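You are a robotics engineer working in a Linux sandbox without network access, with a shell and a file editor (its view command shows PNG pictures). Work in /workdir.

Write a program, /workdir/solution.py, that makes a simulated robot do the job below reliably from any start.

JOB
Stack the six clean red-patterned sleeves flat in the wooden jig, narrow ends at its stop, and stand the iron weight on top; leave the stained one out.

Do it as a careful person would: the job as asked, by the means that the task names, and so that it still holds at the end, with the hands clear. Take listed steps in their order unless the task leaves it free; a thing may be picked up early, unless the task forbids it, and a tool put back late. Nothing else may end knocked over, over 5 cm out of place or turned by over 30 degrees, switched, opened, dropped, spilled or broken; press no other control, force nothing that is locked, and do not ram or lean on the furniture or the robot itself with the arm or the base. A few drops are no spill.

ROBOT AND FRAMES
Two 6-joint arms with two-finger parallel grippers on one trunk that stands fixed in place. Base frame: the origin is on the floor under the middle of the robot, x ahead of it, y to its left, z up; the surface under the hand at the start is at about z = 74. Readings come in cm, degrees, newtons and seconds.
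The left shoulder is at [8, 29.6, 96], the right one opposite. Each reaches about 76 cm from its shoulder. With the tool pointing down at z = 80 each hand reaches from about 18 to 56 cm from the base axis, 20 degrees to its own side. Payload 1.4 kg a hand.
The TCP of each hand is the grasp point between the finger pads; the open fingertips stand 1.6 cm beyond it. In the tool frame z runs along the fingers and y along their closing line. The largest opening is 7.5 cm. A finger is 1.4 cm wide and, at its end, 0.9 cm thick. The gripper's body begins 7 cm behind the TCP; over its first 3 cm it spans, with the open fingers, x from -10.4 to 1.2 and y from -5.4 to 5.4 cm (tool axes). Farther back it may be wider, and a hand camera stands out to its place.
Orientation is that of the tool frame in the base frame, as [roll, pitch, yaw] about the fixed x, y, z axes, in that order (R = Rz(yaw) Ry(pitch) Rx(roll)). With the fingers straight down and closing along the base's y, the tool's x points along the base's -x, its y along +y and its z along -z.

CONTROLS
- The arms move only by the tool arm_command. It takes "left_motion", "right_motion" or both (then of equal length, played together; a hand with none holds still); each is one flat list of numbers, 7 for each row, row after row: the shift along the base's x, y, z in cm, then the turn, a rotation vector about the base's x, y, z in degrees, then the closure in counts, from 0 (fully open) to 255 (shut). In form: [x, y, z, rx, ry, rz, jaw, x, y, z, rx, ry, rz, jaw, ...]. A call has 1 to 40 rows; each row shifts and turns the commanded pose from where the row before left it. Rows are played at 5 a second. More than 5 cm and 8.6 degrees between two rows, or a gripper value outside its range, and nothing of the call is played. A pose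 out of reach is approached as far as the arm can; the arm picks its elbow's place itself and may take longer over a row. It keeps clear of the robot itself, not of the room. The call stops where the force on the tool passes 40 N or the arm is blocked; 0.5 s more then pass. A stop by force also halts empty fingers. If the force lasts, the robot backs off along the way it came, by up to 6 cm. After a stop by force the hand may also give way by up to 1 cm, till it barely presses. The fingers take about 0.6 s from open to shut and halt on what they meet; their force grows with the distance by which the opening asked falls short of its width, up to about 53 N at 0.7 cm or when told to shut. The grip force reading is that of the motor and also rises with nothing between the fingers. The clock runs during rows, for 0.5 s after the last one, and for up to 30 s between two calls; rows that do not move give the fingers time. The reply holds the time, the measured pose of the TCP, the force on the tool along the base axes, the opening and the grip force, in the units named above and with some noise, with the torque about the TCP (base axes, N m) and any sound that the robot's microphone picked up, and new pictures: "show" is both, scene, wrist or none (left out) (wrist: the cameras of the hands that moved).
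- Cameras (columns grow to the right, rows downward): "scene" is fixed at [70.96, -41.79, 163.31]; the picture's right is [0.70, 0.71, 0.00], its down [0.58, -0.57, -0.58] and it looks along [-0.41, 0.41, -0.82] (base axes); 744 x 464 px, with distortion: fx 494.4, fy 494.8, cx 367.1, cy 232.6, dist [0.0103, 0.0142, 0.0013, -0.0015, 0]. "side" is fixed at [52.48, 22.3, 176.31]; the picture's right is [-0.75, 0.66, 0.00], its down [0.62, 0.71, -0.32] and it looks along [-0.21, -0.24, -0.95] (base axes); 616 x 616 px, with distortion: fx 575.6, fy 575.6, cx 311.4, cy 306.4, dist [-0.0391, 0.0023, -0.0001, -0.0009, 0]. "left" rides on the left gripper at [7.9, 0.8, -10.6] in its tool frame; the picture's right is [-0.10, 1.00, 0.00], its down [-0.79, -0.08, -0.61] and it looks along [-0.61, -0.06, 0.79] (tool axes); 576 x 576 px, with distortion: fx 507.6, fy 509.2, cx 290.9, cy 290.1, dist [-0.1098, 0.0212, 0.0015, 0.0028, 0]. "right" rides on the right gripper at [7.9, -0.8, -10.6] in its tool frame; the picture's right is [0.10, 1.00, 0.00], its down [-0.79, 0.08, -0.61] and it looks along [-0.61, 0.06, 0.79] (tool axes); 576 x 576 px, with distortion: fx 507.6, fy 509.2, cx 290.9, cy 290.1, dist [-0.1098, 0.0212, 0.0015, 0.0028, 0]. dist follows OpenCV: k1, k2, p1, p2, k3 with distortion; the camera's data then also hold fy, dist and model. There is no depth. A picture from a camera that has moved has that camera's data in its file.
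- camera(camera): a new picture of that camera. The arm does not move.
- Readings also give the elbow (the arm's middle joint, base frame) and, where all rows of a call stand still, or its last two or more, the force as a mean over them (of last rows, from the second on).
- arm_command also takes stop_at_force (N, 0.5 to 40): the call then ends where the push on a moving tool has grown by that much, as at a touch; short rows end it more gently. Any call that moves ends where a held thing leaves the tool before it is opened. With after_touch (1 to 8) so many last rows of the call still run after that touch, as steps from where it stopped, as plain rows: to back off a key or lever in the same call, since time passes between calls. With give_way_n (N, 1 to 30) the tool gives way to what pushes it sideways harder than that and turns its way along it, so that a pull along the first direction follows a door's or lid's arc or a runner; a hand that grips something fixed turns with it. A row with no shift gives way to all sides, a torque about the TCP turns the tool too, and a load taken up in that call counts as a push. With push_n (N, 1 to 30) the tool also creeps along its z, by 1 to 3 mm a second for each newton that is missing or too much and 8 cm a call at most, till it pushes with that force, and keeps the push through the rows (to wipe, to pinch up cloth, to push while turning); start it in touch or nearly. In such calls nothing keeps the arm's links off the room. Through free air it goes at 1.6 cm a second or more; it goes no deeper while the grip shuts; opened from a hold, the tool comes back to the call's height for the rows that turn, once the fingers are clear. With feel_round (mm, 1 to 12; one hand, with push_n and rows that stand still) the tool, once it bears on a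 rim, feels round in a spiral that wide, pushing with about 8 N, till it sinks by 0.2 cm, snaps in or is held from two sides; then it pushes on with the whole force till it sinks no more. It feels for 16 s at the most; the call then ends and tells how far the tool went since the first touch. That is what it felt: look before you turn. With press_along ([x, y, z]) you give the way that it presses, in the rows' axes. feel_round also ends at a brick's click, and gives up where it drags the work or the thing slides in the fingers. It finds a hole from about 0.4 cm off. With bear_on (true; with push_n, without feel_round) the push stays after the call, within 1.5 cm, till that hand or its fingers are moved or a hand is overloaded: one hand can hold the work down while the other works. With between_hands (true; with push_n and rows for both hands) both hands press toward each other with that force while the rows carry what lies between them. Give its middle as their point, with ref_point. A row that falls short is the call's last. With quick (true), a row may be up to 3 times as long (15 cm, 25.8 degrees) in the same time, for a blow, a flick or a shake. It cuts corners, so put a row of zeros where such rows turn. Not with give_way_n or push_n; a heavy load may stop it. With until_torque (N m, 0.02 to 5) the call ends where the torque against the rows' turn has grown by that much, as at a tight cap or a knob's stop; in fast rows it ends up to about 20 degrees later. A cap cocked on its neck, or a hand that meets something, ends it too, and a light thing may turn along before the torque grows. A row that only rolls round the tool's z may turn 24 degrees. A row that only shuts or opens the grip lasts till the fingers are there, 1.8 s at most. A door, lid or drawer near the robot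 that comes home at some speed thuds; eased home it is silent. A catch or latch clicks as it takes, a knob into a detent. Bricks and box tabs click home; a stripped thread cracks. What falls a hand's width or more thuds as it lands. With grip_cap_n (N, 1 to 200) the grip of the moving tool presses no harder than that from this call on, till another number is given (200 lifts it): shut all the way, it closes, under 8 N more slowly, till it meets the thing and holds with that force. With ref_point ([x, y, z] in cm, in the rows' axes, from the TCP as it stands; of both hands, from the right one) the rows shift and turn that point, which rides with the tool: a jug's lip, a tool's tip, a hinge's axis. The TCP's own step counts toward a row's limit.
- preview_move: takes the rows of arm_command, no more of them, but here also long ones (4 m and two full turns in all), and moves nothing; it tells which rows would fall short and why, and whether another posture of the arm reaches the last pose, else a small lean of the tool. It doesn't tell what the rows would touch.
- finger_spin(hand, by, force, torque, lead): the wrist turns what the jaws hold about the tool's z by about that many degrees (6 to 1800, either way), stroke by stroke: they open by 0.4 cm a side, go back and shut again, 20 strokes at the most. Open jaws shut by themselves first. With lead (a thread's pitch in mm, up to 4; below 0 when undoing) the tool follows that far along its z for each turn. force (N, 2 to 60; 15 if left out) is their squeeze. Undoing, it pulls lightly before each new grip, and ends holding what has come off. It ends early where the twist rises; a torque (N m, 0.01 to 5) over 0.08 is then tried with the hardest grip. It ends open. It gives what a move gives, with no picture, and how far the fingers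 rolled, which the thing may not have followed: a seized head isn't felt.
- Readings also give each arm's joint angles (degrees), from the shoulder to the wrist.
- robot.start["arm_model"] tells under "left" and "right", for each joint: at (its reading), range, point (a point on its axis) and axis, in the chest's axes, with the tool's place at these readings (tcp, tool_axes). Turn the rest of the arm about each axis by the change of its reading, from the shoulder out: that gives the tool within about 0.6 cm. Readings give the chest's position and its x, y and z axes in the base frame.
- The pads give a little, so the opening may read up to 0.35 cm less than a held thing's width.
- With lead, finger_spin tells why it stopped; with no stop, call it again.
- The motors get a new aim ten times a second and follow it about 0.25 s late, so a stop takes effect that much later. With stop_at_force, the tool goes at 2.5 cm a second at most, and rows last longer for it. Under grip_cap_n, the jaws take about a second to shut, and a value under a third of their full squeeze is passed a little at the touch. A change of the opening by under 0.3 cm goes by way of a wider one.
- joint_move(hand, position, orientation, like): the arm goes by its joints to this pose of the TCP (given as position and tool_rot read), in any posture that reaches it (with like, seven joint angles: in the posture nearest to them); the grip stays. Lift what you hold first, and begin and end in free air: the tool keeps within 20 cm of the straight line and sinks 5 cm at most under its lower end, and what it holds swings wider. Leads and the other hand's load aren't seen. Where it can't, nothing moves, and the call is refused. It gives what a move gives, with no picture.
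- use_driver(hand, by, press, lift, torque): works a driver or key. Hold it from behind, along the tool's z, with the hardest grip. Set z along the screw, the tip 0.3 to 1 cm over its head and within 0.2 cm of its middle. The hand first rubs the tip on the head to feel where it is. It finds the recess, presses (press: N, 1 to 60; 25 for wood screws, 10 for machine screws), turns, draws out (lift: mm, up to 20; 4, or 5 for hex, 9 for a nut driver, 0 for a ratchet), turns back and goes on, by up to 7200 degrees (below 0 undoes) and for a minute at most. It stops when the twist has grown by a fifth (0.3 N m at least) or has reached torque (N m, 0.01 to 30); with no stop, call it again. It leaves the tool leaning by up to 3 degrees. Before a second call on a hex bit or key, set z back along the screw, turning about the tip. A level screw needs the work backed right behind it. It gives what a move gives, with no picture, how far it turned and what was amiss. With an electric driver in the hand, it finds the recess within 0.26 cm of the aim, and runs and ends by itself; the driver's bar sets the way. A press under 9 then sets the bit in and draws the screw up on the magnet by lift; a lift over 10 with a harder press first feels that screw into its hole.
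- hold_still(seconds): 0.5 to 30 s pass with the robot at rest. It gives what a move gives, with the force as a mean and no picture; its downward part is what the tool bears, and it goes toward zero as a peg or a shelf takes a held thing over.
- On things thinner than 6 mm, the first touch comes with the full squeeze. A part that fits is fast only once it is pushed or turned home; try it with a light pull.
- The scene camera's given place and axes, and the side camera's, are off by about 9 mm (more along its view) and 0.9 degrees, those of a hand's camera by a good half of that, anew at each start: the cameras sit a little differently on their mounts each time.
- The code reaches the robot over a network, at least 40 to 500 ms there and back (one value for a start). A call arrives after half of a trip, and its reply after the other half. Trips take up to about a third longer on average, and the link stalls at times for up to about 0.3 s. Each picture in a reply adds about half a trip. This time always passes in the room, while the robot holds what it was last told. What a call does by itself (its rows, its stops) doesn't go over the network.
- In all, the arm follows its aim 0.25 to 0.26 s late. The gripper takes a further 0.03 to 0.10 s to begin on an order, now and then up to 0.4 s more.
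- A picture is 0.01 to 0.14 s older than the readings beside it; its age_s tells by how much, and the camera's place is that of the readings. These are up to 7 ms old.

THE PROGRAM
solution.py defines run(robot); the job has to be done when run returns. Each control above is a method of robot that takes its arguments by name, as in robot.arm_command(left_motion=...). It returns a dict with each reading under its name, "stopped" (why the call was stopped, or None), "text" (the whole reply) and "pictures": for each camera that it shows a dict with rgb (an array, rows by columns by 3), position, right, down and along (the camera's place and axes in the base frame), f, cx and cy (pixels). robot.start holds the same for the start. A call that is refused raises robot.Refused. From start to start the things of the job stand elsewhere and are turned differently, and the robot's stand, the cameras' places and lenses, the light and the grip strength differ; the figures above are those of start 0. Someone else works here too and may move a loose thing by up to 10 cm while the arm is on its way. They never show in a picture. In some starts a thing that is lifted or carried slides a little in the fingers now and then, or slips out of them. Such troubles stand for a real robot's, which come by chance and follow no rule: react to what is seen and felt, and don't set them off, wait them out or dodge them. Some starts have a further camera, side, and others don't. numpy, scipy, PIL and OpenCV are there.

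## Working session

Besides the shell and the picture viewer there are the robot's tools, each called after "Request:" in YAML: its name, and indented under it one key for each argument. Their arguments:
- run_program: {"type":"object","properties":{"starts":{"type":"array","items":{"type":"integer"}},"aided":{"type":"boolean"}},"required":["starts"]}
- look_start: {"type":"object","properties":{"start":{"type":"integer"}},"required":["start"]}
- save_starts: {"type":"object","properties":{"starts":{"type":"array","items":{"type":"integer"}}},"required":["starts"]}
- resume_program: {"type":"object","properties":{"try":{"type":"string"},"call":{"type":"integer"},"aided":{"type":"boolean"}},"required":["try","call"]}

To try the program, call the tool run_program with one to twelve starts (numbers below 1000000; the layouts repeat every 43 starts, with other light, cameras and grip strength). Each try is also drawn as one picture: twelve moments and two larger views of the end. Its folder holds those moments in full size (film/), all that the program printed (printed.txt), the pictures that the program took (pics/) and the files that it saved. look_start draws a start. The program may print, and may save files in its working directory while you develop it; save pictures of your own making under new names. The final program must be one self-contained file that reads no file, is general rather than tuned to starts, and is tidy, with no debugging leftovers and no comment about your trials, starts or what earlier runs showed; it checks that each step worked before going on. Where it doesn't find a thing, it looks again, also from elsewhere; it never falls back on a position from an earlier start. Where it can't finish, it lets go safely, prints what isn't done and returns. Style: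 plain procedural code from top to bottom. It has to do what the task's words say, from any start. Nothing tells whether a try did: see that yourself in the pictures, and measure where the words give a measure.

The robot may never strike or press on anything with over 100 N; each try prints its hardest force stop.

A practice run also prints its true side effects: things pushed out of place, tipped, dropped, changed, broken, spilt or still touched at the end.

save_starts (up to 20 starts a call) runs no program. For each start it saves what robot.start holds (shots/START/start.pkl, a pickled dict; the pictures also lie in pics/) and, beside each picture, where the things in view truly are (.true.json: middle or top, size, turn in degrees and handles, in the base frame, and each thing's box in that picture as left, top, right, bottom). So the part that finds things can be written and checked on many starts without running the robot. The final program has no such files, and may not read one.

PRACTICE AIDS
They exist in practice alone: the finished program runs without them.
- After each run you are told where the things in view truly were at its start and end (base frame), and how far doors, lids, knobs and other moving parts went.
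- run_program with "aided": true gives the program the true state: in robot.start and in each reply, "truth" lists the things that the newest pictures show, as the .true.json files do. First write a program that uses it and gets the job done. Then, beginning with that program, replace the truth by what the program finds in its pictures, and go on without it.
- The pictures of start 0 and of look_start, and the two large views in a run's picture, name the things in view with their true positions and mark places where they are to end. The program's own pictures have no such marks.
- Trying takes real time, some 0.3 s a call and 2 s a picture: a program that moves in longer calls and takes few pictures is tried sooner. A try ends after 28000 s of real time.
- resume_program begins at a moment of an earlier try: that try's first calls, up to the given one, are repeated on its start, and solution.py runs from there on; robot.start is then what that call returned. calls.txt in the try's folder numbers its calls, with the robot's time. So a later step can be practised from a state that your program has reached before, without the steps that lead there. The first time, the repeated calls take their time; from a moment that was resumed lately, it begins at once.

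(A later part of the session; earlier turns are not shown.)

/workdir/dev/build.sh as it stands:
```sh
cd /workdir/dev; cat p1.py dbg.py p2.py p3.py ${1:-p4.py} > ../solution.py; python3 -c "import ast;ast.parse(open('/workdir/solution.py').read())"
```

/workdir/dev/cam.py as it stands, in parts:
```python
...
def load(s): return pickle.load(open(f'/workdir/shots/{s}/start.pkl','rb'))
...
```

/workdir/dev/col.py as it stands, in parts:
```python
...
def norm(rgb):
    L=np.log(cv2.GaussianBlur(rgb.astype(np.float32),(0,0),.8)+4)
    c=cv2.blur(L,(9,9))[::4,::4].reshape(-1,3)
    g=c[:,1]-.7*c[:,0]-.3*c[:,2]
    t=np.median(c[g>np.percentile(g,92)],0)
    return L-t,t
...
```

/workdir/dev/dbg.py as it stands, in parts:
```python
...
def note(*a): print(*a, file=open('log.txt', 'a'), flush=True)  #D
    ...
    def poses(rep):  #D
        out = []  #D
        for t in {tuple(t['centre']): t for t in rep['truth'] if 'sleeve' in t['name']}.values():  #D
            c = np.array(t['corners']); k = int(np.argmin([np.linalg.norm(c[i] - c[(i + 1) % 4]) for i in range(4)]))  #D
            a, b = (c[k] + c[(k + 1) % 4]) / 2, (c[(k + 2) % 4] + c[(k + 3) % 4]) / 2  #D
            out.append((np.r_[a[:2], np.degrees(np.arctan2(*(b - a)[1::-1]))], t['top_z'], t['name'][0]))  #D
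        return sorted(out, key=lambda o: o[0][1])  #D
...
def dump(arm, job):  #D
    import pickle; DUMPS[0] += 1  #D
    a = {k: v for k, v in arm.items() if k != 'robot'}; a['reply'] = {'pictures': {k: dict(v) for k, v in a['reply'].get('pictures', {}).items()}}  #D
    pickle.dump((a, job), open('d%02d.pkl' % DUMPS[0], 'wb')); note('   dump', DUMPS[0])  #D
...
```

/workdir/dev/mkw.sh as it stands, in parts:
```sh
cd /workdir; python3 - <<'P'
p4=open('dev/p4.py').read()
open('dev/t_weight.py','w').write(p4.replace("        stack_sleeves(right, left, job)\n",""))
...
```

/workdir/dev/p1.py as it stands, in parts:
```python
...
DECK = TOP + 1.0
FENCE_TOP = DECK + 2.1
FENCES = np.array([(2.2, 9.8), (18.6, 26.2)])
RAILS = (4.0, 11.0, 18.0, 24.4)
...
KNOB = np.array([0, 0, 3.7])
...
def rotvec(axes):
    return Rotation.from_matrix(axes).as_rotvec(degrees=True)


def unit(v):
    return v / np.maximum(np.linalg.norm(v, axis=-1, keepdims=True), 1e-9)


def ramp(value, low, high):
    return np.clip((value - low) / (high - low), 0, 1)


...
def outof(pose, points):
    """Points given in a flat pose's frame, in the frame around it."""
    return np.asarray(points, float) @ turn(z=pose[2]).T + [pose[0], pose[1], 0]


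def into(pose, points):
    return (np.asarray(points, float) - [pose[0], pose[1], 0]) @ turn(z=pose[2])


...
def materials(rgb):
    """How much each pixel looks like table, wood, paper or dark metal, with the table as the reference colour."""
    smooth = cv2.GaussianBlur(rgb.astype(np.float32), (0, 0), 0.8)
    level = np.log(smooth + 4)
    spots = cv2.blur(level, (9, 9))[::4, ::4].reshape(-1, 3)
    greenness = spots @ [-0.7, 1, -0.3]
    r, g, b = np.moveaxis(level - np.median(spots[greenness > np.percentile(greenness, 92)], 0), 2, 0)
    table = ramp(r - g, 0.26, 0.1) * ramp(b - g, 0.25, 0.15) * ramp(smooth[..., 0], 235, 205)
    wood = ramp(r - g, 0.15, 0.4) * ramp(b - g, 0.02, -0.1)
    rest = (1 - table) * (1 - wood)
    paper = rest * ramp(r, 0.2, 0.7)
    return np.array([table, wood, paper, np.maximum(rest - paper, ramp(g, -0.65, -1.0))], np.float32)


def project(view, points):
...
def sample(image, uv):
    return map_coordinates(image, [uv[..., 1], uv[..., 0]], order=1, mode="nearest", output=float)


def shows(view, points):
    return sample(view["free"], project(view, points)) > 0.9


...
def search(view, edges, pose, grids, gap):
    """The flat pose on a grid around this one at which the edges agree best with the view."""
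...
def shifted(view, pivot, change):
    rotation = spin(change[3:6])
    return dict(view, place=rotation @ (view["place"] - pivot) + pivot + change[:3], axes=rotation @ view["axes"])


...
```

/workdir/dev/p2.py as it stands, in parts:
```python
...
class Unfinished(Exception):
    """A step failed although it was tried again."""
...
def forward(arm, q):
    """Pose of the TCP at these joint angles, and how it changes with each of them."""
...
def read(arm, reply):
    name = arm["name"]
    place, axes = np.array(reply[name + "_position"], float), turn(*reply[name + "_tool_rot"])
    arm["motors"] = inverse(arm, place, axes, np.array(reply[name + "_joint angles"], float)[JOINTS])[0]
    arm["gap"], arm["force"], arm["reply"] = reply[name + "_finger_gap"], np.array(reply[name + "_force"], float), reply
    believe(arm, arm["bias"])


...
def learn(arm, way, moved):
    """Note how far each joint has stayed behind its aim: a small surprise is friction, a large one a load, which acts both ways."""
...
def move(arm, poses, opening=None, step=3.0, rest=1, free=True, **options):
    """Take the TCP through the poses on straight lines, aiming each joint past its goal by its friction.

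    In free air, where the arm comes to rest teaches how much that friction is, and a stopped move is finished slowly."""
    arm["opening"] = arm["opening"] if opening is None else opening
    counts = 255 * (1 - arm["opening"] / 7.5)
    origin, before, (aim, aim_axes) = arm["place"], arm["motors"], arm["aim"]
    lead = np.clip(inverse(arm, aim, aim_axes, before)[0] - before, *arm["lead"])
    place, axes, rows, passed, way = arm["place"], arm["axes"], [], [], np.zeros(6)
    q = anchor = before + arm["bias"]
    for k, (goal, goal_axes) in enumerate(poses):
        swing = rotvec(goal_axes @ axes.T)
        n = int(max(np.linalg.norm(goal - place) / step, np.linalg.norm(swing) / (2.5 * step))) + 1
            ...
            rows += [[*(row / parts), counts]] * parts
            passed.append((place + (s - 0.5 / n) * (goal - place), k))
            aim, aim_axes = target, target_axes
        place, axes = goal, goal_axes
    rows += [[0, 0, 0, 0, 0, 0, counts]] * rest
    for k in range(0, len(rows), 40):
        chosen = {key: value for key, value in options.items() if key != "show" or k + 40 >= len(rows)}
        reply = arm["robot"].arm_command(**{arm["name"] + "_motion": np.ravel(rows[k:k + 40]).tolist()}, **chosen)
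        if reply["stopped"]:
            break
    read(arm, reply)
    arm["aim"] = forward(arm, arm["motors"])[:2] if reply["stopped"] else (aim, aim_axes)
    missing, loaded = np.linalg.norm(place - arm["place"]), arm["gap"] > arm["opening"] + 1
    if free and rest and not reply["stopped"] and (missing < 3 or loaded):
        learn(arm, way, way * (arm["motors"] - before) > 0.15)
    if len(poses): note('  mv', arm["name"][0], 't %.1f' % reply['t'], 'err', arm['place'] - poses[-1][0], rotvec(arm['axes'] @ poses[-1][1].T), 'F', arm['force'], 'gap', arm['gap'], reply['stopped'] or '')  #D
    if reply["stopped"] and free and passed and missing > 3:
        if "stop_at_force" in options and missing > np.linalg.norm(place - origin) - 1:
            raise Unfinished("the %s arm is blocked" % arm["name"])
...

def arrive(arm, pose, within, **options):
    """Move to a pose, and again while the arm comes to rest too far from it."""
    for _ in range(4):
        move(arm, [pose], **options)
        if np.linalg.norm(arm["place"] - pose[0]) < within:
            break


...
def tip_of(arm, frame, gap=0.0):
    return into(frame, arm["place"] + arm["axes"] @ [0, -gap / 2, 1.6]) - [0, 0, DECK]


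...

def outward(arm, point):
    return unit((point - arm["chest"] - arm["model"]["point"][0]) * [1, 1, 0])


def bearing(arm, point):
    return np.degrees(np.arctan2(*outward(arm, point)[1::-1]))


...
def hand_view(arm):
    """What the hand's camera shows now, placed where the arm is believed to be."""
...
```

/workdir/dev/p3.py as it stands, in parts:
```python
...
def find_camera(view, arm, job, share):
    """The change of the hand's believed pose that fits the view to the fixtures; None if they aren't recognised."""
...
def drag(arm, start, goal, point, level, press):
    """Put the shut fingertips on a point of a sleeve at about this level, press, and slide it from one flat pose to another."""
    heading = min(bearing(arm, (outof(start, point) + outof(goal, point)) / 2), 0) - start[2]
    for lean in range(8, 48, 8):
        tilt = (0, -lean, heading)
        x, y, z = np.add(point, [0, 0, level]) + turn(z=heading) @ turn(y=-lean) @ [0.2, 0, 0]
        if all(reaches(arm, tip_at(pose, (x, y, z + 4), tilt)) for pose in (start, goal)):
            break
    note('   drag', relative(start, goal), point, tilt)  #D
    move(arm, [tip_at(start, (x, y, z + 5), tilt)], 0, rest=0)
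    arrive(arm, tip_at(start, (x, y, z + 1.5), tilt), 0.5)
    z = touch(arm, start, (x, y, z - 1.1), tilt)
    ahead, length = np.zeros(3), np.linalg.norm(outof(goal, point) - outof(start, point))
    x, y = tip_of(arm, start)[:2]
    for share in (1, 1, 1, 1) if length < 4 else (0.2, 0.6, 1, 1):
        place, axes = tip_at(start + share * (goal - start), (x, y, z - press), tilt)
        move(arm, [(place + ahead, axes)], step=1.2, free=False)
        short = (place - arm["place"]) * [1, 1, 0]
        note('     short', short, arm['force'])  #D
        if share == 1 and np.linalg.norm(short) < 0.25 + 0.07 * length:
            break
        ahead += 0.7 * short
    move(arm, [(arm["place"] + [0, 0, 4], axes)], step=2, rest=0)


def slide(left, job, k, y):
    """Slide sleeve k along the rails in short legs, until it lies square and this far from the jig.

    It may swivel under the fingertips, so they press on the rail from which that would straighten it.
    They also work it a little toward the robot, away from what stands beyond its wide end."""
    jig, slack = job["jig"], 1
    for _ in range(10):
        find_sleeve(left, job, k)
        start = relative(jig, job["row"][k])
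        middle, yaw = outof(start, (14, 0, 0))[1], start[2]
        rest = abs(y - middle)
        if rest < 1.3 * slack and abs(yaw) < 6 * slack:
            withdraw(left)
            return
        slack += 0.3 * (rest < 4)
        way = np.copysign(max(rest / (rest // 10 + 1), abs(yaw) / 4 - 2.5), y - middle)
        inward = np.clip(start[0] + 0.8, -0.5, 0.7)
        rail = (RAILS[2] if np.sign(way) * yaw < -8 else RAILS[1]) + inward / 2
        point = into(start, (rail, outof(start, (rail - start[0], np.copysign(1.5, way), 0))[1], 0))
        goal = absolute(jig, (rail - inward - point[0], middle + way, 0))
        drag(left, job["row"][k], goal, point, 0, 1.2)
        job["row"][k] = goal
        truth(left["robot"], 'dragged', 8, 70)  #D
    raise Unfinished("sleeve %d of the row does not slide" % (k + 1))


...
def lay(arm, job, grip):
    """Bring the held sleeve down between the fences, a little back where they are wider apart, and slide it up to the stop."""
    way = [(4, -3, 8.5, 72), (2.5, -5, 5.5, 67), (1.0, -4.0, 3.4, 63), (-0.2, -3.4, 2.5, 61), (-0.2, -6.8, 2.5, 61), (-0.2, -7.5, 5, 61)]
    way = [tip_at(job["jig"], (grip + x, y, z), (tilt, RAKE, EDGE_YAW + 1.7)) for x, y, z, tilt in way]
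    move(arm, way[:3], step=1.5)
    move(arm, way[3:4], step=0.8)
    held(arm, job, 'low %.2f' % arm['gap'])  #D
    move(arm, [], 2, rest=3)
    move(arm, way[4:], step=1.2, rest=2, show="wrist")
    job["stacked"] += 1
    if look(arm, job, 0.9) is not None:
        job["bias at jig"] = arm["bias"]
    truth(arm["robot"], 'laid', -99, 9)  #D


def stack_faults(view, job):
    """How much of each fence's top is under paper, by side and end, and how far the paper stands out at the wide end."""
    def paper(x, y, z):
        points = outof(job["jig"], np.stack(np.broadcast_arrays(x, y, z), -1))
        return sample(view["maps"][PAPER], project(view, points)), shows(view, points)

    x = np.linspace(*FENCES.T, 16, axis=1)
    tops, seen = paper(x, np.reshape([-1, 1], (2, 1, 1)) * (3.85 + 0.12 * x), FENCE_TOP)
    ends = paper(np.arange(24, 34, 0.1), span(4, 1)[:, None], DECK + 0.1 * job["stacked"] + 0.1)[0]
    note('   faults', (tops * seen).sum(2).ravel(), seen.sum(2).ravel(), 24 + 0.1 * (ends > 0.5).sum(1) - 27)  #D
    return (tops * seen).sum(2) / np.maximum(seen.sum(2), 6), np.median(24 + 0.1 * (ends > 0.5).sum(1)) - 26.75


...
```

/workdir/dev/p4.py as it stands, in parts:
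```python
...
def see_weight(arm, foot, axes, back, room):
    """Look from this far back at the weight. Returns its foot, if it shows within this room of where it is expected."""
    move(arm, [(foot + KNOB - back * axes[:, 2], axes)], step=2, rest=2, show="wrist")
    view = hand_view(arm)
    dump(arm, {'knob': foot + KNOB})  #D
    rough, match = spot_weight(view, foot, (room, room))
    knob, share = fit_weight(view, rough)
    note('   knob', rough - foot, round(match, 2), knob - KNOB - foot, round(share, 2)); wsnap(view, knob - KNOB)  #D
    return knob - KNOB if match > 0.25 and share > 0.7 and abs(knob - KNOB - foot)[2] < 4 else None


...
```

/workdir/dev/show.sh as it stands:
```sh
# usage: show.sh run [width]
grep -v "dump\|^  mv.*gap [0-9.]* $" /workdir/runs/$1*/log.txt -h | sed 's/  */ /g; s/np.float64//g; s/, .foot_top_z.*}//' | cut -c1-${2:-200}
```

View /workdir/dev/a.png

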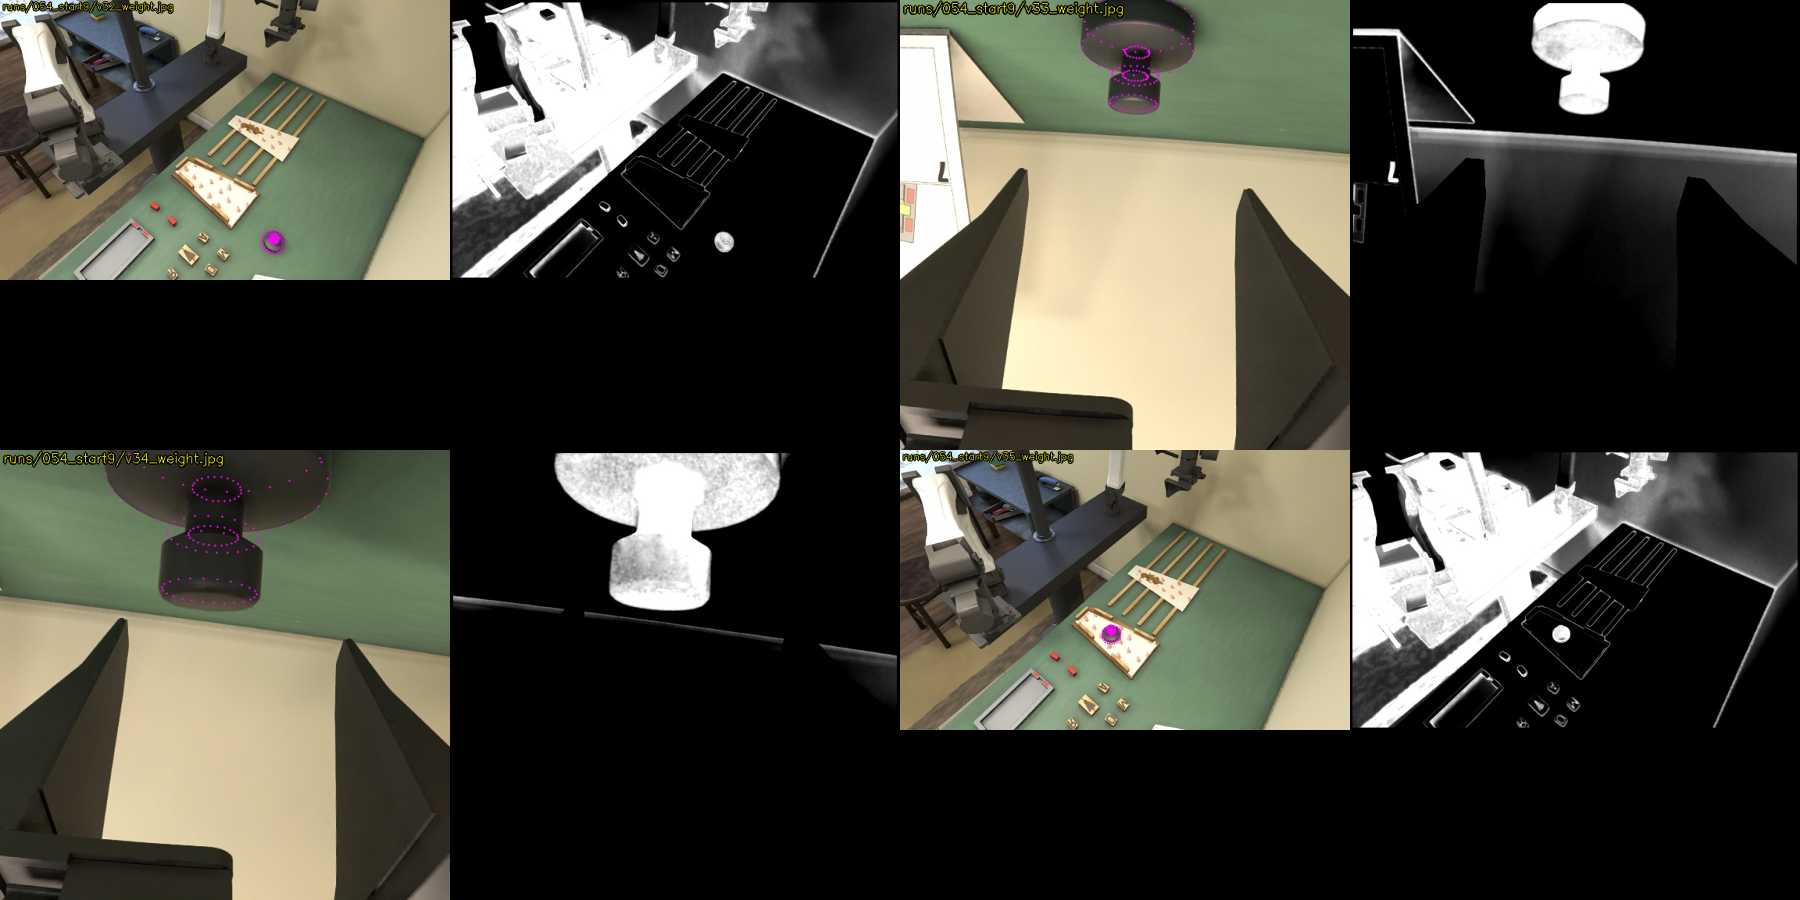

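View /workdir/dev/b.png

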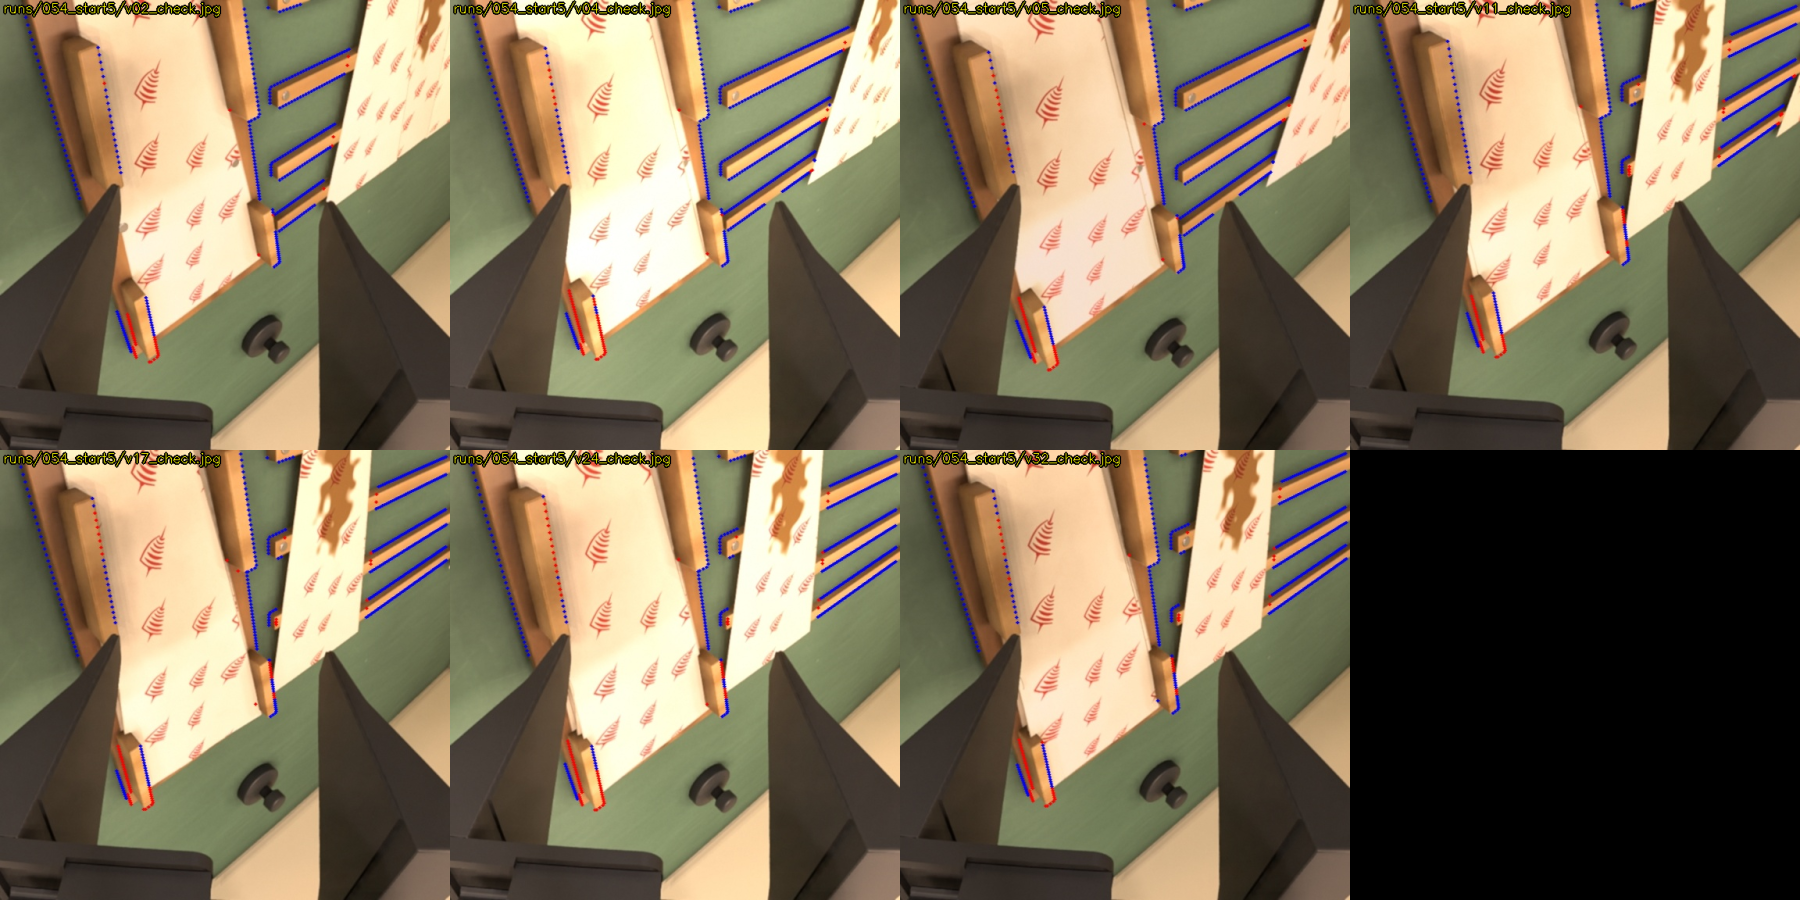

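```bash
cd /workdir; cat dev/refit.py | head -40; cat > dev/tops.py <<'E'
import sys,glob,pickle,os,re
import numpy as np
src=open('/workdir/dev/p1.py').read()+open('/workdir/dev/dbg.py').read()+open('/workdir/dev/p2.py').read()+open('/workdir/dev/p3.py').read()
G={}; exec(src,G); G['note']=lambda *a:None
globals().update({k:v for k,v in G.items() if not k.startswith('__')})
out=[]
for run in sys.argv[1:]:
    lines=open(run+'/log.txt').read().split('\n'); last=None
    for l in lines:
        m=re.match(r'\s*dump (\d+)',l)
        if m: last=int(m.group(1))
        if 'faults' in l:
            arm,job=pickle.load(open('%s/d%02d.pkl'%(run,last),'rb'))
            view=hand_view(arm); ch=find_camera(view,arm,job,0.65)
            if ch is None: print(run,last,'nolook'); continue
            view=shifted(view,arm['place'],ch)
            view.pop('maps'); view.pop('steps')
            out.append((run,last,view,job))
pickle.dump(out,open('/workdir/dev/checks.pkl','wb')); print(len(out))
E
ls -d runs/05[134]_* runs/04*; python3 dev/tops.py runs/053_* runs/054_* runs/051_start4
```

```text
# replay looks from dumps with the current code
import sys, glob, pickle, time
sys.path.insert(0,'/workdir')
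import solution as S
from solution import *
import os; os.makedirs('/tmp/w',exist_ok=True); os.chdir('/tmp/w')
S.note=lambda *a: None
for f in sorted(glob.glob('/workdir/runs/%s/d*.pkl'%sys.argv[1])):
    arm,job=pickle.load(open(f,'rb'))
    if 'jig' not in job: continue
    if arm['name'] not in arm['reply']['pictures']: continue
    t=time.time(); view=hand_view(arm); ch=find_camera(view,arm,job,0.65)
    print(os.path.basename(f),arm['name'],tip_of(arm,job['jig']).round(1),ch,'%.1fs'%(time.time()-t))
runs/040_start0
runs/041_start0
runs/042_start0
runs/043_start0
runs/044_start11
runs/045_start0
runs/046_start0
runs/046_start11
runs/046_start13
runs/047_start11
runs/047_start5
runs/048_start11
runs/049_start11
runs/049_start14
runs/049_start18
runs/049_start2
runs/049_start29
runs/049_start4
runs/049_start5
runs/049_start9
runs/051_start2
runs/051_start4
runs/053_start2
runs/053_start4
runs/054_start11
runs/054_start15
runs/054_start28
runs/054_start5
runs/054_start8
runs/054_start9
56
```

```bash
cd /workdir; cat > dev/tops2.py <<'E'
import pickle,numpy as np
src=open('/workdir/dev/p1.py').read()
exec(src); np.set_printoptions(precision=2,suppress=True,linewidth=220)
for run,last,view,job in pickle.load(open('/workdir/dev/checks.pkl','rb')):
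    rgb=view['lens']['rgb']; sm=cv2.GaussianBlur(rgb.astype(np.float32),(0,0),0.8)
    level=np.log(sm+4); spots=cv2.blur(level,(9,9))[::4,::4].reshape(-1,3); gr=spots@[-0.7,1,-0.3]; ref=np.median(spots[gr>np.percentile(gr,92)],0)
    x=np.linspace(*FENCES.T,16,axis=1)
    def col(y,z,sel):
        P=outof(job['jig'],np.stack(np.broadcast_arrays(x,y,z),-1))[sel]; uv=project(view,P); ok=shows(view,P)
        c=np.array([sample(sm[...,k],uv) for k in range(3)]).T[ok]; c=np.median(c,0); r,g,b=np.log(c+4)-ref
        return '%s %5.2f %5.2f'%(c.round().astype(int),r-g,b-g)
    print(run[5:],last,(np.exp(ref)-4).round().astype(int),'| top',col(-(3.85+.12*x),FENCE_TOP,1),'|',col((3.85+.12*x),FENCE_TOP,0),'| paper',col(0*x,DECK+.3,1),'|',col(0*x,DECK+.3,0))
E
python3 dev/tops2.py
```

```text
053_start2 5 [106 125  93] | top [238 180 110]  0.43 -0.19 | [224 168 103]  0.44 -0.18 | paper [255 249 216]  0.18  0.15 | [221 195 156]  0.28  0.08
053_start2 8 [105 124  92] | top [233 177 106]  0.43 -0.21 | [222 167 103]  0.44 -0.18 | paper [254 245 212]  0.19  0.15 | [209 184 148]  0.29  0.08
053_start2 14 [ 95 112  83] | top [211 160  95]  0.43 -0.21 | [204 154  94]  0.44 -0.19 | paper [232 225 195]  0.19  0.15 | [199 176 141]  0.28  0.08
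053_start2 17 [105 124  91] | top [233 177 106]  0.43 -0.21 | [223 169 103]  0.43 -0.19 | paper [254 247 213]  0.19  0.15 | [217 187 151]  0.31  0.08
053_start2 24 [107 126  94] | top [238 180 108]  0.43 -0.21 | [229 172 106]  0.44 -0.18 | paper [255 244 207]  0.20  0.13 | [211 185 150]  0.29  0.08
053_start2 32 [ 96 113  83] | top [214 162  96]  0.43 -0.21 | [204 154  93]  0.44 -0.19 | paper [234 224 194]  0.20  0.16 | [201 177 142]  0.29  0.08
053_start4 5 [107 120  87] | top [229 165  94]  0.44 -0.24 | [222 160  94]  0.43 -0.21 | paper [255 239 199]  0.18  0.13 | [242 208 164]  0.26  0.08
053_start4 8 [103 116  84] | top [219 153  87]  0.47 -0.24 | [212 153  91]  0.44 -0.19 | paper [255 229 190]  0.22  0.13 | [225 191 151]  0.28  0.08
053_start4 17 [102 115  83] | top [216 155  90]  0.44 -0.21 | [213 153  91]  0.44 -0.18 | paper [255 230 192]  0.21  0.14 | [231 199 157]  0.26  0.09
053_start4 23 [ 98 111  79] | top [209 146  86]  0.46 -0.19 | [203 146  87]  0.44 -0.18 | paper [244 219 182]  0.22  0.14 | [217 183 146]  0.28  0.10
053_start4 30 [105 118  85] | top [230 164  95]  0.44 -0.21 | [221 158  95]  0.44 -0.18 | paper [255 230 189]  0.21  0.12 | [233 198 158]  0.27  0.10
053_start4 37 [104 117  84] | top [225 159  92]  0.45 -0.22 | [217 156  93]  0.43 -0.18 | paper [255 233 194]  0.20  0.13 | [237 203 160]  0.26  0.08
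054_start11 5 [101 120  91] | top [223 169 102]  0.44 -0.22 | [218 167 105]  0.43 -0.18 | paper [246 236 207]  0.21  0.14 | [234 212 176]  0.27  0.08
054_start11 8 [102 122  92] | top [226 168 100]  0.46 -0.23 | [222 170 107]  0.43 -0.18 | paper [249 236 207]  0.22  0.14 | [235 213 177]  0.26  0.09
054_start11 14 [100 119  90] | top [221 165 100]  0.46 -0.21 | [218 168 106]  0.42 -0.18 | paper [245 236 206]  0.21  0.14 | [233 211 176]  0.26  0.09
054_start11 20 [107 127  96] | top [235 176 104]  0.45 -0.24 | [233 178 112]  0.43 -0.18 | paper [255 247 217]  0.19  0.14 | [247 220 183]  0.28  0.09
054_start11 27 [ 93 110  83] | top [207 154  91]  0.46 -0.23 | [204 156  98]  0.43 -0.19 | paper [228 213 183]  0.23  0.12 | [209 188 157]  0.27  0.10
054_start11 34 [100 119  90] | top [221 164  97]  0.46 -0.23 | [217 166 105]  0.43 -0.18 | paper [245 235 205]  0.20  0.14 | [232 211 174]  0.26  0.08
054_start15 5 [107 127  94] | top [241 184 108]  0.43 -0.23 | [227 173 106]  0.43 -0.18 | paper [254 252 225]  0.17  0.18 | [251 231 189]  0.24  0.09
054_start15 8 [111 131  97] | top [243 182 106]  0.45 -0.24 | [235 179 110]  0.43 -0.19 | paper [255 254 228]  0.17  0.18 | [254 230 189]  0.26  0.09
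054_start15 17 [102 121  89] | top [228 172 100]  0.44 -0.24 | [220 168 102]  0.43 -0.19 | paper [243 240 213]  0.17  0.18 | [239 217 177]  0.26  0.09
054_start15 25 [104 123  91] | top [234 175 101]  0.45 -0.23 | [225 172 104]  0.43 -0.19 | paper [249 245 216]  0.18  0.17 | [243 214 173]  0.29  0.09
054_start15 35 [114 135 100] | top [253 193 114]  0.43 -0.22 | [243 185 115]  0.43 -0.18 | paper [255 254 230]  0.16  0.19 | [254 233 191]  0.25  0.09
054_start28 5 [100 130 103] | top [213 179 119]  0.42 -0.17 | [209 172 116]  0.44 -0.16 | paper [228 237 227]  0.22  0.19 | [213 207 178]  0.28  0.08
054_start28 8 [106 137 109] | top [224 185 118]  0.44 -0.21 | [222 183 123]  0.44 -0.16 | paper [240 248 238]  0.22  0.18 | [219 211 181]  0.29  0.08
054_start28 9 [ 99 129 102] | top [211 174 112]  0.44 -0.21 | [207 170 115]  0.44 -0.16 | paper [226 234 223]  0.22  0.18 | [202 193 166]  0.30  0.08
054_start28 15 [102 133 106] | top [218 180 115]  0.44 -0.21 | [215 178 119]  0.44 -0.17 | paper [233 243 234]  0.22  0.19 | [216 210 181]  0.28  0.08
054_start28 18 [ 91 119  94] | top [196 161 103]  0.45 -0.21 | [193 160 107]  0.44 -0.16 | paper [210 217 208]  0.22  0.18 | [187 181 155]  0.29  0.08
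054_start28 25 [104 136 108] | top [222 184 117]  0.44 -0.21 | [218 181 121]  0.44 -0.17 | paper [237 244 229]  0.23  0.16 | [210 202 175]  0.29  0.08
054_start28 32 [104 135 107] | top [221 184 117]  0.44 -0.21 | [218 181 121]  0.43 -0.17 | paper [237 246 237]  0.22  0.19 | [220 213 184]  0.28  0.08
054_start5 5 [120 132  94] | top [252 180 106]  0.42 -0.19 | [254 181 109]  0.42 -0.17 | paper [255 242 208]  0.14  0.18 | [255 223 176]  0.22  0.10
054_start5 8 [144 156 112] | top [254 211 126]  0.26 -0.18 | [255 214 132]  0.25 -0.15 | paper [255 255 245]  0.08  0.28 | [255 254 203]  0.08  0.10
054_start5 9 [118 127  91] | top [241 173 104]  0.40 -0.17 | [242 174 107]  0.40 -0.15 | paper [248 223 201]  0.18  0.22 | [246 206 166]  0.25  0.11
054_start5 15 [117 127  90] | top [251 173  99]  0.45 -0.21 | [251 176 105]  0.43 -0.17 | paper [255 244 206]  0.13  0.16 | [255 217 170]  0.24  0.08
054_start5 21 [119 130  93] | top [254 177 100]  0.44 -0.23 | [254 179 107]  0.42 -0.17 | paper [254 245 206]  0.12  0.15 | [255 213 167]  0.26  0.09
054_start5 28 [134 145 104] | top [254 199 119]  0.32 -0.18 | [255 201 123]  0.31 -0.15 | paper [255 254 224]  0.08  0.20 | [255 233 185]  0.17  0.10
054_start5 36 [111 121  86] | top [239 166  93]  0.44 -0.23 | [239 168 101]  0.43 -0.17 | paper [255 232 196]  0.18  0.17 | [249 208 162]  0.26  0.09
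054_start8 5 [111 137 106] | top [239 195 124]  0.41 -0.19 | [216 171 111]  0.43 -0.17 | paper [249 254 242]  0.19  0.20 | [230 218 185]  0.26  0.09
054_start8 8 [117 145 112] | top [251 202 128]  0.42 -0.20 | [228 181 119]  0.43 -0.16 | paper [255 254 250]  0.21  0.23 | [238 221 188]  0.28  0.09
054_start8 14 [106 131 101] | top [229 182 114]  0.43 -0.21 | [206 164 107]  0.43 -0.17 | paper [237 244 231]  0.18  0.19 | [216 204 173]  0.27  0.09
054_start8 17 [115 143 111] | top [249 201 128]  0.42 -0.19 | [224 179 117]  0.43 -0.16 | paper [255 255 247]  0.21  0.22 | [229 209 178]  0.30  0.09
054_start8 24 [111 138 107] | top [242 195 125]  0.42 -0.19 | [216 172 112]  0.43 -0.17 | paper [248 246 228]  0.21  0.17 | [222 202 172]  0.30  0.09
054_start8 33 [116 143 111] | top [255 255 255]  0.21  0.25 | [228 182 120]  0.43 -0.16 | paper [255 255 253]  0.21  0.24 | [237 219 185]  0.28  0.08
054_start8 34 [ 99 123  95] | top [216 177 114]  0.41 -0.18 | [192 152 100]  0.44 -0.16 | paper [224 231 218]  0.18  0.19 | [201 185 156]  0.29  0.08
054_start9 5 [103 125  93] | top [226 178 109]  0.42 -0.20 | [211 165 103]  0.42 -0.18 | paper [239 241 218]  0.18  0.19 | [228 216 183]  0.24  0.12
054_start9 8 [105 128  95] | top [232 177 105]  0.45 -0.23 | [215 169 105]  0.42 -0.18 | paper [244 242 216]  0.20  0.17 | [233 219 185]  0.25  0.11
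054_start9 16 [ 98 118  88] | top [215 165  98]  0.45 -0.22 | [200 157  97]  0.42 -0.18 | paper [227 228 206]  0.18  0.19 | [217 206 175]  0.24  0.13
054_start9 22 [102 123  92] | top [224 172 102]  0.45 -0.22 | [209 164 102]  0.42 -0.18 | paper [236 236 211]  0.19  0.17 | [223 207 172]  0.26  0.10
054_start9 29 [ 95 115  86] | top [210 160  94]  0.45 -0.23 | [194 152  94]  0.43 -0.18 | paper [221 218 193]  0.20  0.16 | [207 191 159]  0.26  0.11
054_start9 36 [109 132  99] | top [239 183 109]  0.45 -0.22 | [222 175 108]  0.42 -0.18 | paper [252 254 229]  0.18  0.18 | [239 226 191]  0.24  0.12
051_start4 5 [103 117  84] | top [224 160  91]  0.44 -0.24 | [215 155  91]  0.43 -0.20 | paper [255 233 194]  0.21  0.13 | [234 199 158]  0.27  0.08
051_start4 8 [ 99 112  81] | top [213 150  83]  0.46 -0.26 | [207 148  88]  0.44 -0.19 | paper [247 222 184]  0.22  0.13 | [221 185 147]  0.29  0.08
051_start4 16 [103 115  83] | top [224 159  91]  0.45 -0.23 | [215 155  92]  0.44 -0.18 | paper [255 233 194]  0.20  0.14 | [232 199 157]  0.26  0.09
051_start4 22 [105 118  85] | top [229 163  93]  0.45 -0.23 | [219 158  94]  0.43 -0.18 | paper [254 231 191]  0.21  0.13 | [232 196 155]  0.28  0.09
051_start4 29 [101 114  82] | top [221 157  89]  0.45 -0.23 | [211 152  90]  0.43 -0.19 | paper [252 221 181]  0.25  0.12 | [219 184 146]  0.29  0.10
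051_start4 37 [ 98 110  79] | top [216 153  87]  0.45 -0.23 | [207 149  89]  0.44 -0.18 | paper [249 221 185]  0.23  0.14 | [224 192 152]  0.26  0.08
```

```bash
cd /workdir; grep -v -E "dump| cam " runs/054_start8/log.txt | sed 's/  */ /g; s/np.float64//g' | grep -B22 -A16 "left hand): the force" | cut -c1-330; grep -v -E "dump| cam " runs/054_start8/log.txt | sed 's/  */ /g; s/np.float64//g' | grep -B5 -A12 "right hand): the force" | cut -c1-330
```

```text
 sleeve 6 [ 0.1 47.87 12.58] [ 0.03 0.43 0. -0.02 0.1 0.01] 381 [0.97 1.01] blot 0.0
 drag [ -1.61 -3.49 -12.58] [18.35 -1.52 0. ] (0, -8, (-17.860271129444623))
 mv l t 263.9 err [ 0.4 -0.04 0.27] [ 0.66 -0.76 -0.72] F [-4.4 0.7 0. ] gap 0.01 
 mv l t 265.1 err [-0.11 -0.14 0.1 ] [ 0.31 -0.09 0.13] F [ 0.4 -0.3 2. ] gap 0.01 
 mv l t 266.5 err [ 0.02 -0.06 1.09] [0.22 0.01 0.21] F [-1.2 0. 10.2] gap 0.01 
 touch [ 0. -0.05 0.02] -1.072165379807987
 mv l t 267.7 err [0.17 0.8 1.21] [ 1.8 -0.2 0.25] F [ 1.3 2.4 12.1] gap 0.01 
 short [-0.17 -0.8 -0. ] [ 1.3 2.4 12.1]
 mv l t 269.3 err [0.68 1.35 1.22] [ 3.46 -1.42 -0.44] F [ 3.9 3.2 12. ] gap 0.01 
 short [-0.57 -0.78 -0. ] [ 3.9 3.2 12. ]
 mv l t 271.1 err [0.98 1.58 1.24] [ 3.99 -2.49 -0.25] F [ 2.7 2.9 11.9] gap 0.01 
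 short [-0.47 -0.47 -0. ] [ 2.7 2.9 11.9]
 mv l t 272.3 err [ 0.43 -0.04 -0.14] [ 0.35 -1.3 0.27] F [-1.7 -0.8 -3.6] gap 0.01 
 mv l t 274.5 err [-0.01 0.77 0.17] [ 1.58 -0.25 -0.68] F [ 4.5 -0.2 0.2] gap 7.47 
 sleeve 6 [-0.9 44.28 0.26] [ 0.05 0.19 0.06 -0.1 0.3 -0.04] 350 [1.01 0.99] blot 0.0
 drag [ 0.07 -6.86 -0.26] [11.84 -1.5 0. ] (0, -8, (-22.70129118748861))
 mv l t 276.3 err [-0.83 -0.03 0.15] [-0.43 1.52 0.9 ] F [-4.7 1.8 -0.2] gap 0.0 
 mv l t 277.5 err [-0.48 -0.02 0.04] [-0.49 0.24 0.44] F [ 0.9 -0.1 3.8] gap 0.0 
 mv l t 278.9 err [-0.37 0.05 1.1 ] [-0.29 0.48 0.26] F [-3.4 -0.4 18.1] gap 0.0 
 touch [-0.38 0.04 0.03] -1.072165379807987
 mv l t 280.1 err [-0.1 1.02 1.16] [ 2.74 -0.42 0.13] F [-4.1 4.5 18.8] gap 0.0 
 short [ 0.1 -1.02 -0. ] [-4.1 4.5 18.8]
 mv l t 282.2 err [-0.19 1.7 1.2 ] [ 3.87 0.04 -1.06] F [ 3.4 -16.2 3.2] gap 0.0 stopped in row 5 (left hand): the force on the tool passed its limit at 40 N (the readings are from after the stop); the commanded pose is now the measured one
 short [ 0.12 -0.99 -0. ] [ 3.4 -16.2 3.2]
 mv l t 284.0 err [-2.41 2.39 0.37] [1.19 4.06 1.76] F [-3.1 7.8 14.4] gap 0.0 
 short [ 2.25 -0.99 -0. ] [-3.1 7.8 14.4]
 mv l t 285.8 err [-3.94 2.99 0.42] [2.83 6.78 2.31] F [-8.2 6.8 15.8] gap 0.0 
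 short [ 2.2 -0.9 -0. ] [-8.2 6.8 15.8]
 mv l t 287.2 err [-1.29 1.03 -0.52] [-1.35 1.88 1.94] F [ 3.1 -2.7 -1.7] gap 0.0 
 mv l t 288.8 err [-1.26 1.21 -0.52] [-1.08 2.24 2.77] F [-1.1 -0.8 -3.3] gap 7.49 
 sleeve 6 [-2.09 39.7 -2.45] [ 0.03 0.01 0.06 -0.07 0.24 -0.03] 324 [0.98 0.52] blot 3.8125
 mv l t 291.1 err [-0.41 -0.1 0.03] [-0.69 0.46 -0.26] F [ 0.4 1.1 -3. ] gap 7.49 
 sleeve 6 [-4.41 39.69 -2.18] [ 0.03 -0.05 0.1 0.12 0.21 0.07] 453 [0.99 0.92] blot 0.0
 drag [ 0.78 -9.16 2.18] [15.23 -1.5 0. ] (0, -8, (-31.399107880574267))
 mv l t 293.6 err [-1.21 -0.38 -0.02] [-0.99 2.3 0.28] F [ 0.4 -1.7 2.7] gap 0.0 
 mv l t 294.8 err [-0.48 -0.37 -0.22] [-0.78 0.31 -0.27] F [ 0.2 -0.4 3.9] gap 0.0 
 mv l t 295.8 err [ 0.28 -0.33 0.04] [-0.6 -0.66 0.23] F [-4.5 1.4 1.4] gap 0.0 
 mv l t 297.2 err [-0.11 -0.09 1.13] [-0.09 0.08 0.03] F [-2.1 -2.4 18.3] gap 0.0 
 touch [-0.11 -0.1 0.06] -1.072165379807987
 mv r t 419.6 err [-0.1 -0.16 -0.04] [-0.07 0.44 -0.24] F [ 0.5 0.8 -0.9] gap 2.67 
 mv r t 420.6 err [-0.03 0.01 -0.11] [ 0.02 0.05 -0.08] F [-2. -1.4 -1.7] gap 2.67 
 mv r t 421.6 err [0.88 0.23 0.44] [ 0.2 -1.14 0.26] F [-5.9 -1.1 -3.2] gap 2.67 
 mv r t 422.6 err [-0.16 -0.02 -0.17] [-0.16 0.32 0.23] F [-0.9 0.9 -1.4] gap 2.67 
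 mv r t 423.6 err [0.92 0.26 0.43] [ 0.28 -1.02 0.03] F [-5.7 -0.7 -2.6] gap 2.67 
 mv r t 424.9 err [0.71 0.4 0.29] [ 1.21 -1.98 0.27] F [-0.2 0.8 -1.3] gap 2.54 stopped in row 2 (right hand): the force on the tool passed its limit at 40 N (the readings are from after the stop); the commanded pose is now the measured one
 mv r t 425.9 err [1.19 0.21 0.62] [-0.32 -1.31 -0.15] F [-7.1 -1.9 -1.2] gap 2.56 
 mv r t 426.9 err [-0.04 -0.04 -0.01] [-0.07 0.07 -0.1 ] F [-4.2 -1. -2.1] gap 2.56 
 mv r t 431.8 err [-0.18 -0.18 0.2 ] [-0.35 -0.03 -0.06] F [-0.7 2.8 -3.5] gap 6.03 
 mv r t 434.4 err [ 0.07 -0.53 -0.45] [-0.37 1.18 0.14] F [-4.8 3. -3.2] gap 6.03 
 scene weight [ 33.14 -20.64 75.8 ] 0.9301503956443318 True [13.95 -1.25 75.8 ]
```

```bash
cd /workdir; for r in runs/053_* runs/054_*; do echo $r; grep -v -E "dump| cam " $r/log.txt | sed 's/  */ /g; s/np.float64//g; s/\[ /[/g' | python3 -c "
import sys,re
import numpy as np
out=[];cur=None
for l in sys.stdin:
    if l.startswith(' drag'):
        m=re.search(r'\(0, -\d+, \(?(-?[\d.]+)',l); cur=[float(m.group(1)),0,0]; out.append(cur)
    elif l.startswith(' short'):
        a=[np.array(x.split(),float) for x in re.findall(r'\[([^\]]*)\]',l)]
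        cur[1]=max(cur[1],np.linalg.norm(a[0])); cur[2]=max(cur[2],np.linalg.norm(a[1]))
print(' '.join('(%d %.1f %dN)'%tuple(c) for c in out))
"; done
```

```text
runs/053_start2
(-46 0.6 12N) (-57 0.3 12N) (-17 1.1 20N) (-31 1.0 15N) (-43 0.9 14N) (-3 1.6 21N) (-24 0.6 14N) (-32 1.2 16N) (-44 0.7 15N) (-53 1.6 10N) (-32 1.1 8N)
runs/053_start4
(-20 1.1 15N) (-32 0.7 11N) (-13 0.9 16N) (-22 0.6 11N) (0 1.2 17N) (-14 1.0 13N) (1 1.4 14N) (3 1.3 17N) (-17 1.1 12N) (6 1.7 12N) (11 1.4 18N) (5 1.2 15N) (-29 1.3 12N) (-19 1.9 14N)
runs/054_start11
(-30 0.7 10N) (-40 0.8 11N) (-11 1.0 10N) (-25 0.8 9N) (-1 1.2 13N) (-15 0.7 12N) (-26 0.8 10N) (0 1.6 13N) (-11 1.0 12N) (-23 0.7 10N) (-38 1.1 9N) (-32 1.0 8N)
runs/054_start15
(-28 1.2 16N) (-38 1.1 13N) (-16 0.9 21N) (-21 1.1 18N) (0 1.7 22N) (-19 2.1 18N) (-16 1.5 17N) (0 1.6 16N) (-12 3.2 21N) (-13 2.8 13N) (-12 2.9 11N) (-19 2.7 17N) (-23 1.2 16N) (0 4.9 10N) (-48 3.4 20N) (-49 2.5 14N)
runs/054_start28
(-1 0.8 5N) (-46 0.7 10N) (-53 0.9 11N) (-14 1.3 16N) (-26 1.0 14N) (-37 0.9 11N) (-4 1.5 17N) (-23 1.2 15N) (-35 0.8 12N) (-49 1.3 8N) (-42 1.2 7N)
runs/054_start5
(-35 0.5 10N) (-43 0.5 12N) (-21 0.7 11N) (-30 0.6 11N) (-10 1.1 12N) (-24 0.5 9N) (-29 0.4 12N) (0 1.3 13N) (-4 1.0 15N) (-22 0.6 12N) (-28 0.5 10N) (-42 1.2 9N) (-34 1.1 9N)
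runs/054_start8
(-44 0.9 11N) (-52 0.6 10N) (-7 1.3 21N) (-20 1.2 19N) (-40 0.9 16N) (3 1.7 20N) (-17 1.0 13N) (-22 2.5 19N) (-31 1.3 19N) (-49 1.8 9N) (-43 2.1 11N)
runs/054_start9
(-31 1.3 12N) (-39 0.8 10N) (-21 0.8 10N) (-9 1.1 13N) (-20 0.9 10N) (0 1.1 12N) (-15 1.0 11N) (-20 1.2 14N) (-1 1.5 12N) (-2 1.3 13N) (-19 0.9 9N) (-35 1.3 8N) (-26 1.3 7N)
```

```bash
cd /workdir; cat > dev/sub.py <<'E'
def sub(path, a, b):
    s=open(path).read(); assert s.count(a)==1, (path, a, s.count(a)); open(path,'w').write(s.replace(a,b))
E
python3 - <<'E'
import sys; sys.path.insert(0,'dev')
from sub import sub
sub('dev/p1.py','wood = ramp(r - g, 0.15, 0.4) * ramp(b - g, 0.02, -0.1)','wood = np.maximum(ramp(r - g, 0.15, 0.4), ramp(smooth[..., 0], 240, 250)) * ramp(b - g, 0.02, -0.1)')
s=open('dev/p2.py').read()
a=s.index('''        if reply["stopped"]:
            break
    read(arm, reply)'''); b=s.index('def arrive')
s=s[:a]+'''        stopped, short = bool(reply["stopped"]), "out of reach" in reply["text"]
        if stopped or short:
            break
    read(arm, reply)
    missing, loaded = np.linalg.norm(place - arm["place"]), arm["gap"] > arm["opening"] + 1
    arm["aim"] = aim, aim_axes
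    if len(poses): note('  mv', arm["name"][0], 't %.1f' % reply['t'], 'err', arm['place'] - poses[-1][0], rotvec(arm['axes'] @ poses[-1][1].T), 'F', arm['force'], 'gap', arm['gap'], reply['stopped'] or '')  #D
    if stopped or short or free and rest and missing > 2.5 and not loaded:
        arm["aim"] = forward(arm, arm["motors"] + (0 if stopped else lead))[:2]
        note('   RESYNC', round(missing, 2), [l for l in reply['text'].split('\\n') if 'reach' in l or 'commanded' in l])  #D
    elif free and rest:
        learn(arm, way, way * (arm["motors"] - before) > 0.15)
    if stopped and free and passed and missing > 3:
        if "stop_at_force" in options and missing > np.linalg.norm(place - origin) - 1:
            raise Unfinished("the %s arm is blocked" % arm["name"])
        k = min(passed, key=lambda point: np.linalg.norm(point[0] - arm["place"]))[1]
        return move(arm, poses[k:], step=1, rest=rest, **dict(options, stop_at_force=30))
    return not (stopped or short)


'''+s[b:]
open('dev/p2.py','w').write(s)
sub('dev/p2.py','''    In free air, where the arm comes to rest teaches how much that friction is, and a stopped move is finished slowly."""''',
'''    In free air, where the arm comes to rest teaches how much that friction is, and a stopped move is finished slowly.
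    Tells whether all rows were played; if not, the aim is taken anew from where the arm stands."""''')
sub('dev/p2.py','''def outward(arm, point):
    return unit((point - arm["chest"] - arm["model"]["point"][0]) * [1, 1, 0])
''','''def from_shoulder(arm, point):
    return (point - arm["chest"] - arm["model"]["point"][0]) * [1, 1, 0]


def outward(arm, point):
    return unit(from_shoulder(arm, point))
''')
sub('dev/p3.py','''    """Put the shut fingertips on a point of a sleeve at about this level, press, and slide it from one flat pose to another."""
    heading = min(bearing(arm, (outof(start, point) + outof(goal, point)) / 2), 0) - start[2]
''','''    """Put the shut fingertips on a point of a sleeve at about this level, press, and slide it from one flat pose to another.

    The hand is turned to keep its camera off the robot's body, and presses less deep near the shoulder, where the arm is stiffer."""
    midway = (outof(start, point) + outof(goal, point)) / 2
    heading = min(bearing(arm, midway), -30 * ramp(midway[0], 36, 32)) - start[2]
    press *= min(1, np.linalg.norm(from_shoulder(arm, midway)) / 33)
''')
sub('dev/p3.py','''        move(arm, [(place + ahead, axes)], step=1.2, free=False)
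''','''        sliding = move(arm, [(place + ahead, axes)], step=1.2, free=False) and tip_of(arm, start)[2] > z - 0.6
''')
sub('dev/p3.py','''        if share == 1 and np.linalg.norm(short) < 0.25 + 0.07 * length:''','''        if not sliding or share == 1 and np.linalg.norm(short) < 0.25 + 0.07 * length:''')
sub('dev/p3.py','''        rail = (RAILS[2] if np.sign(way) * yaw < -8 else RAILS[1]) + inward / 2
        point = into(start, (rail, outof(start, (rail - start[0], np.copysign(1.5, way), 0))[1], 0))
''','''        rail = (RAILS[2] if -30 < np.sign(way) * yaw < -8 else RAILS[1]) + inward / 2
        crossing = start[1] + (rail - start[0]) * np.tan(np.radians(yaw))
        point = into(start, (rail, crossing + np.copysign(1.5, way), 0))
''')
sub('dev/p3.py','(-0.2, -3.4, 2.5, 61), (-0.2, -6.8, 2.5, 61), (-0.2, -7.5, 5, 61)','(-0.45, -3.4, 2.5, 61), (-0.45, -6.8, 2.5, 61), (-0.45, -7.5, 5, 61)')
sub('dev/p3.py','DECK + 0.1 * job["stacked"] + 0.1)[0]','DECK + 0.04 * job["stacked"] + 0.15)[0]')
sub('dev/p4.py','''    return knob - KNOB if match > 0.25 and share > 0.7 and abs(knob - KNOB - foot)[2] < 4 else None''',
'''    near = (np.abs(knob - KNOB - foot) < (room + 1, room + 1, 4)).all()
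    return knob - KNOB if near and match > 0.25 and share > 0.7 else None''')
E
sh dev/build.sh; grep -n "heading" dev/p3.py
```

```text
119:    heading = min(bearing(arm, midway), -30 * ramp(midway[0], 36, 32)) - start[2]
122:        tilt = (0, -lean, heading)
123:        x, y, z = np.add(point, [0, 0, level]) + turn(z=heading) @ turn(y=-lean) @ [0.2, 0, 0]
```

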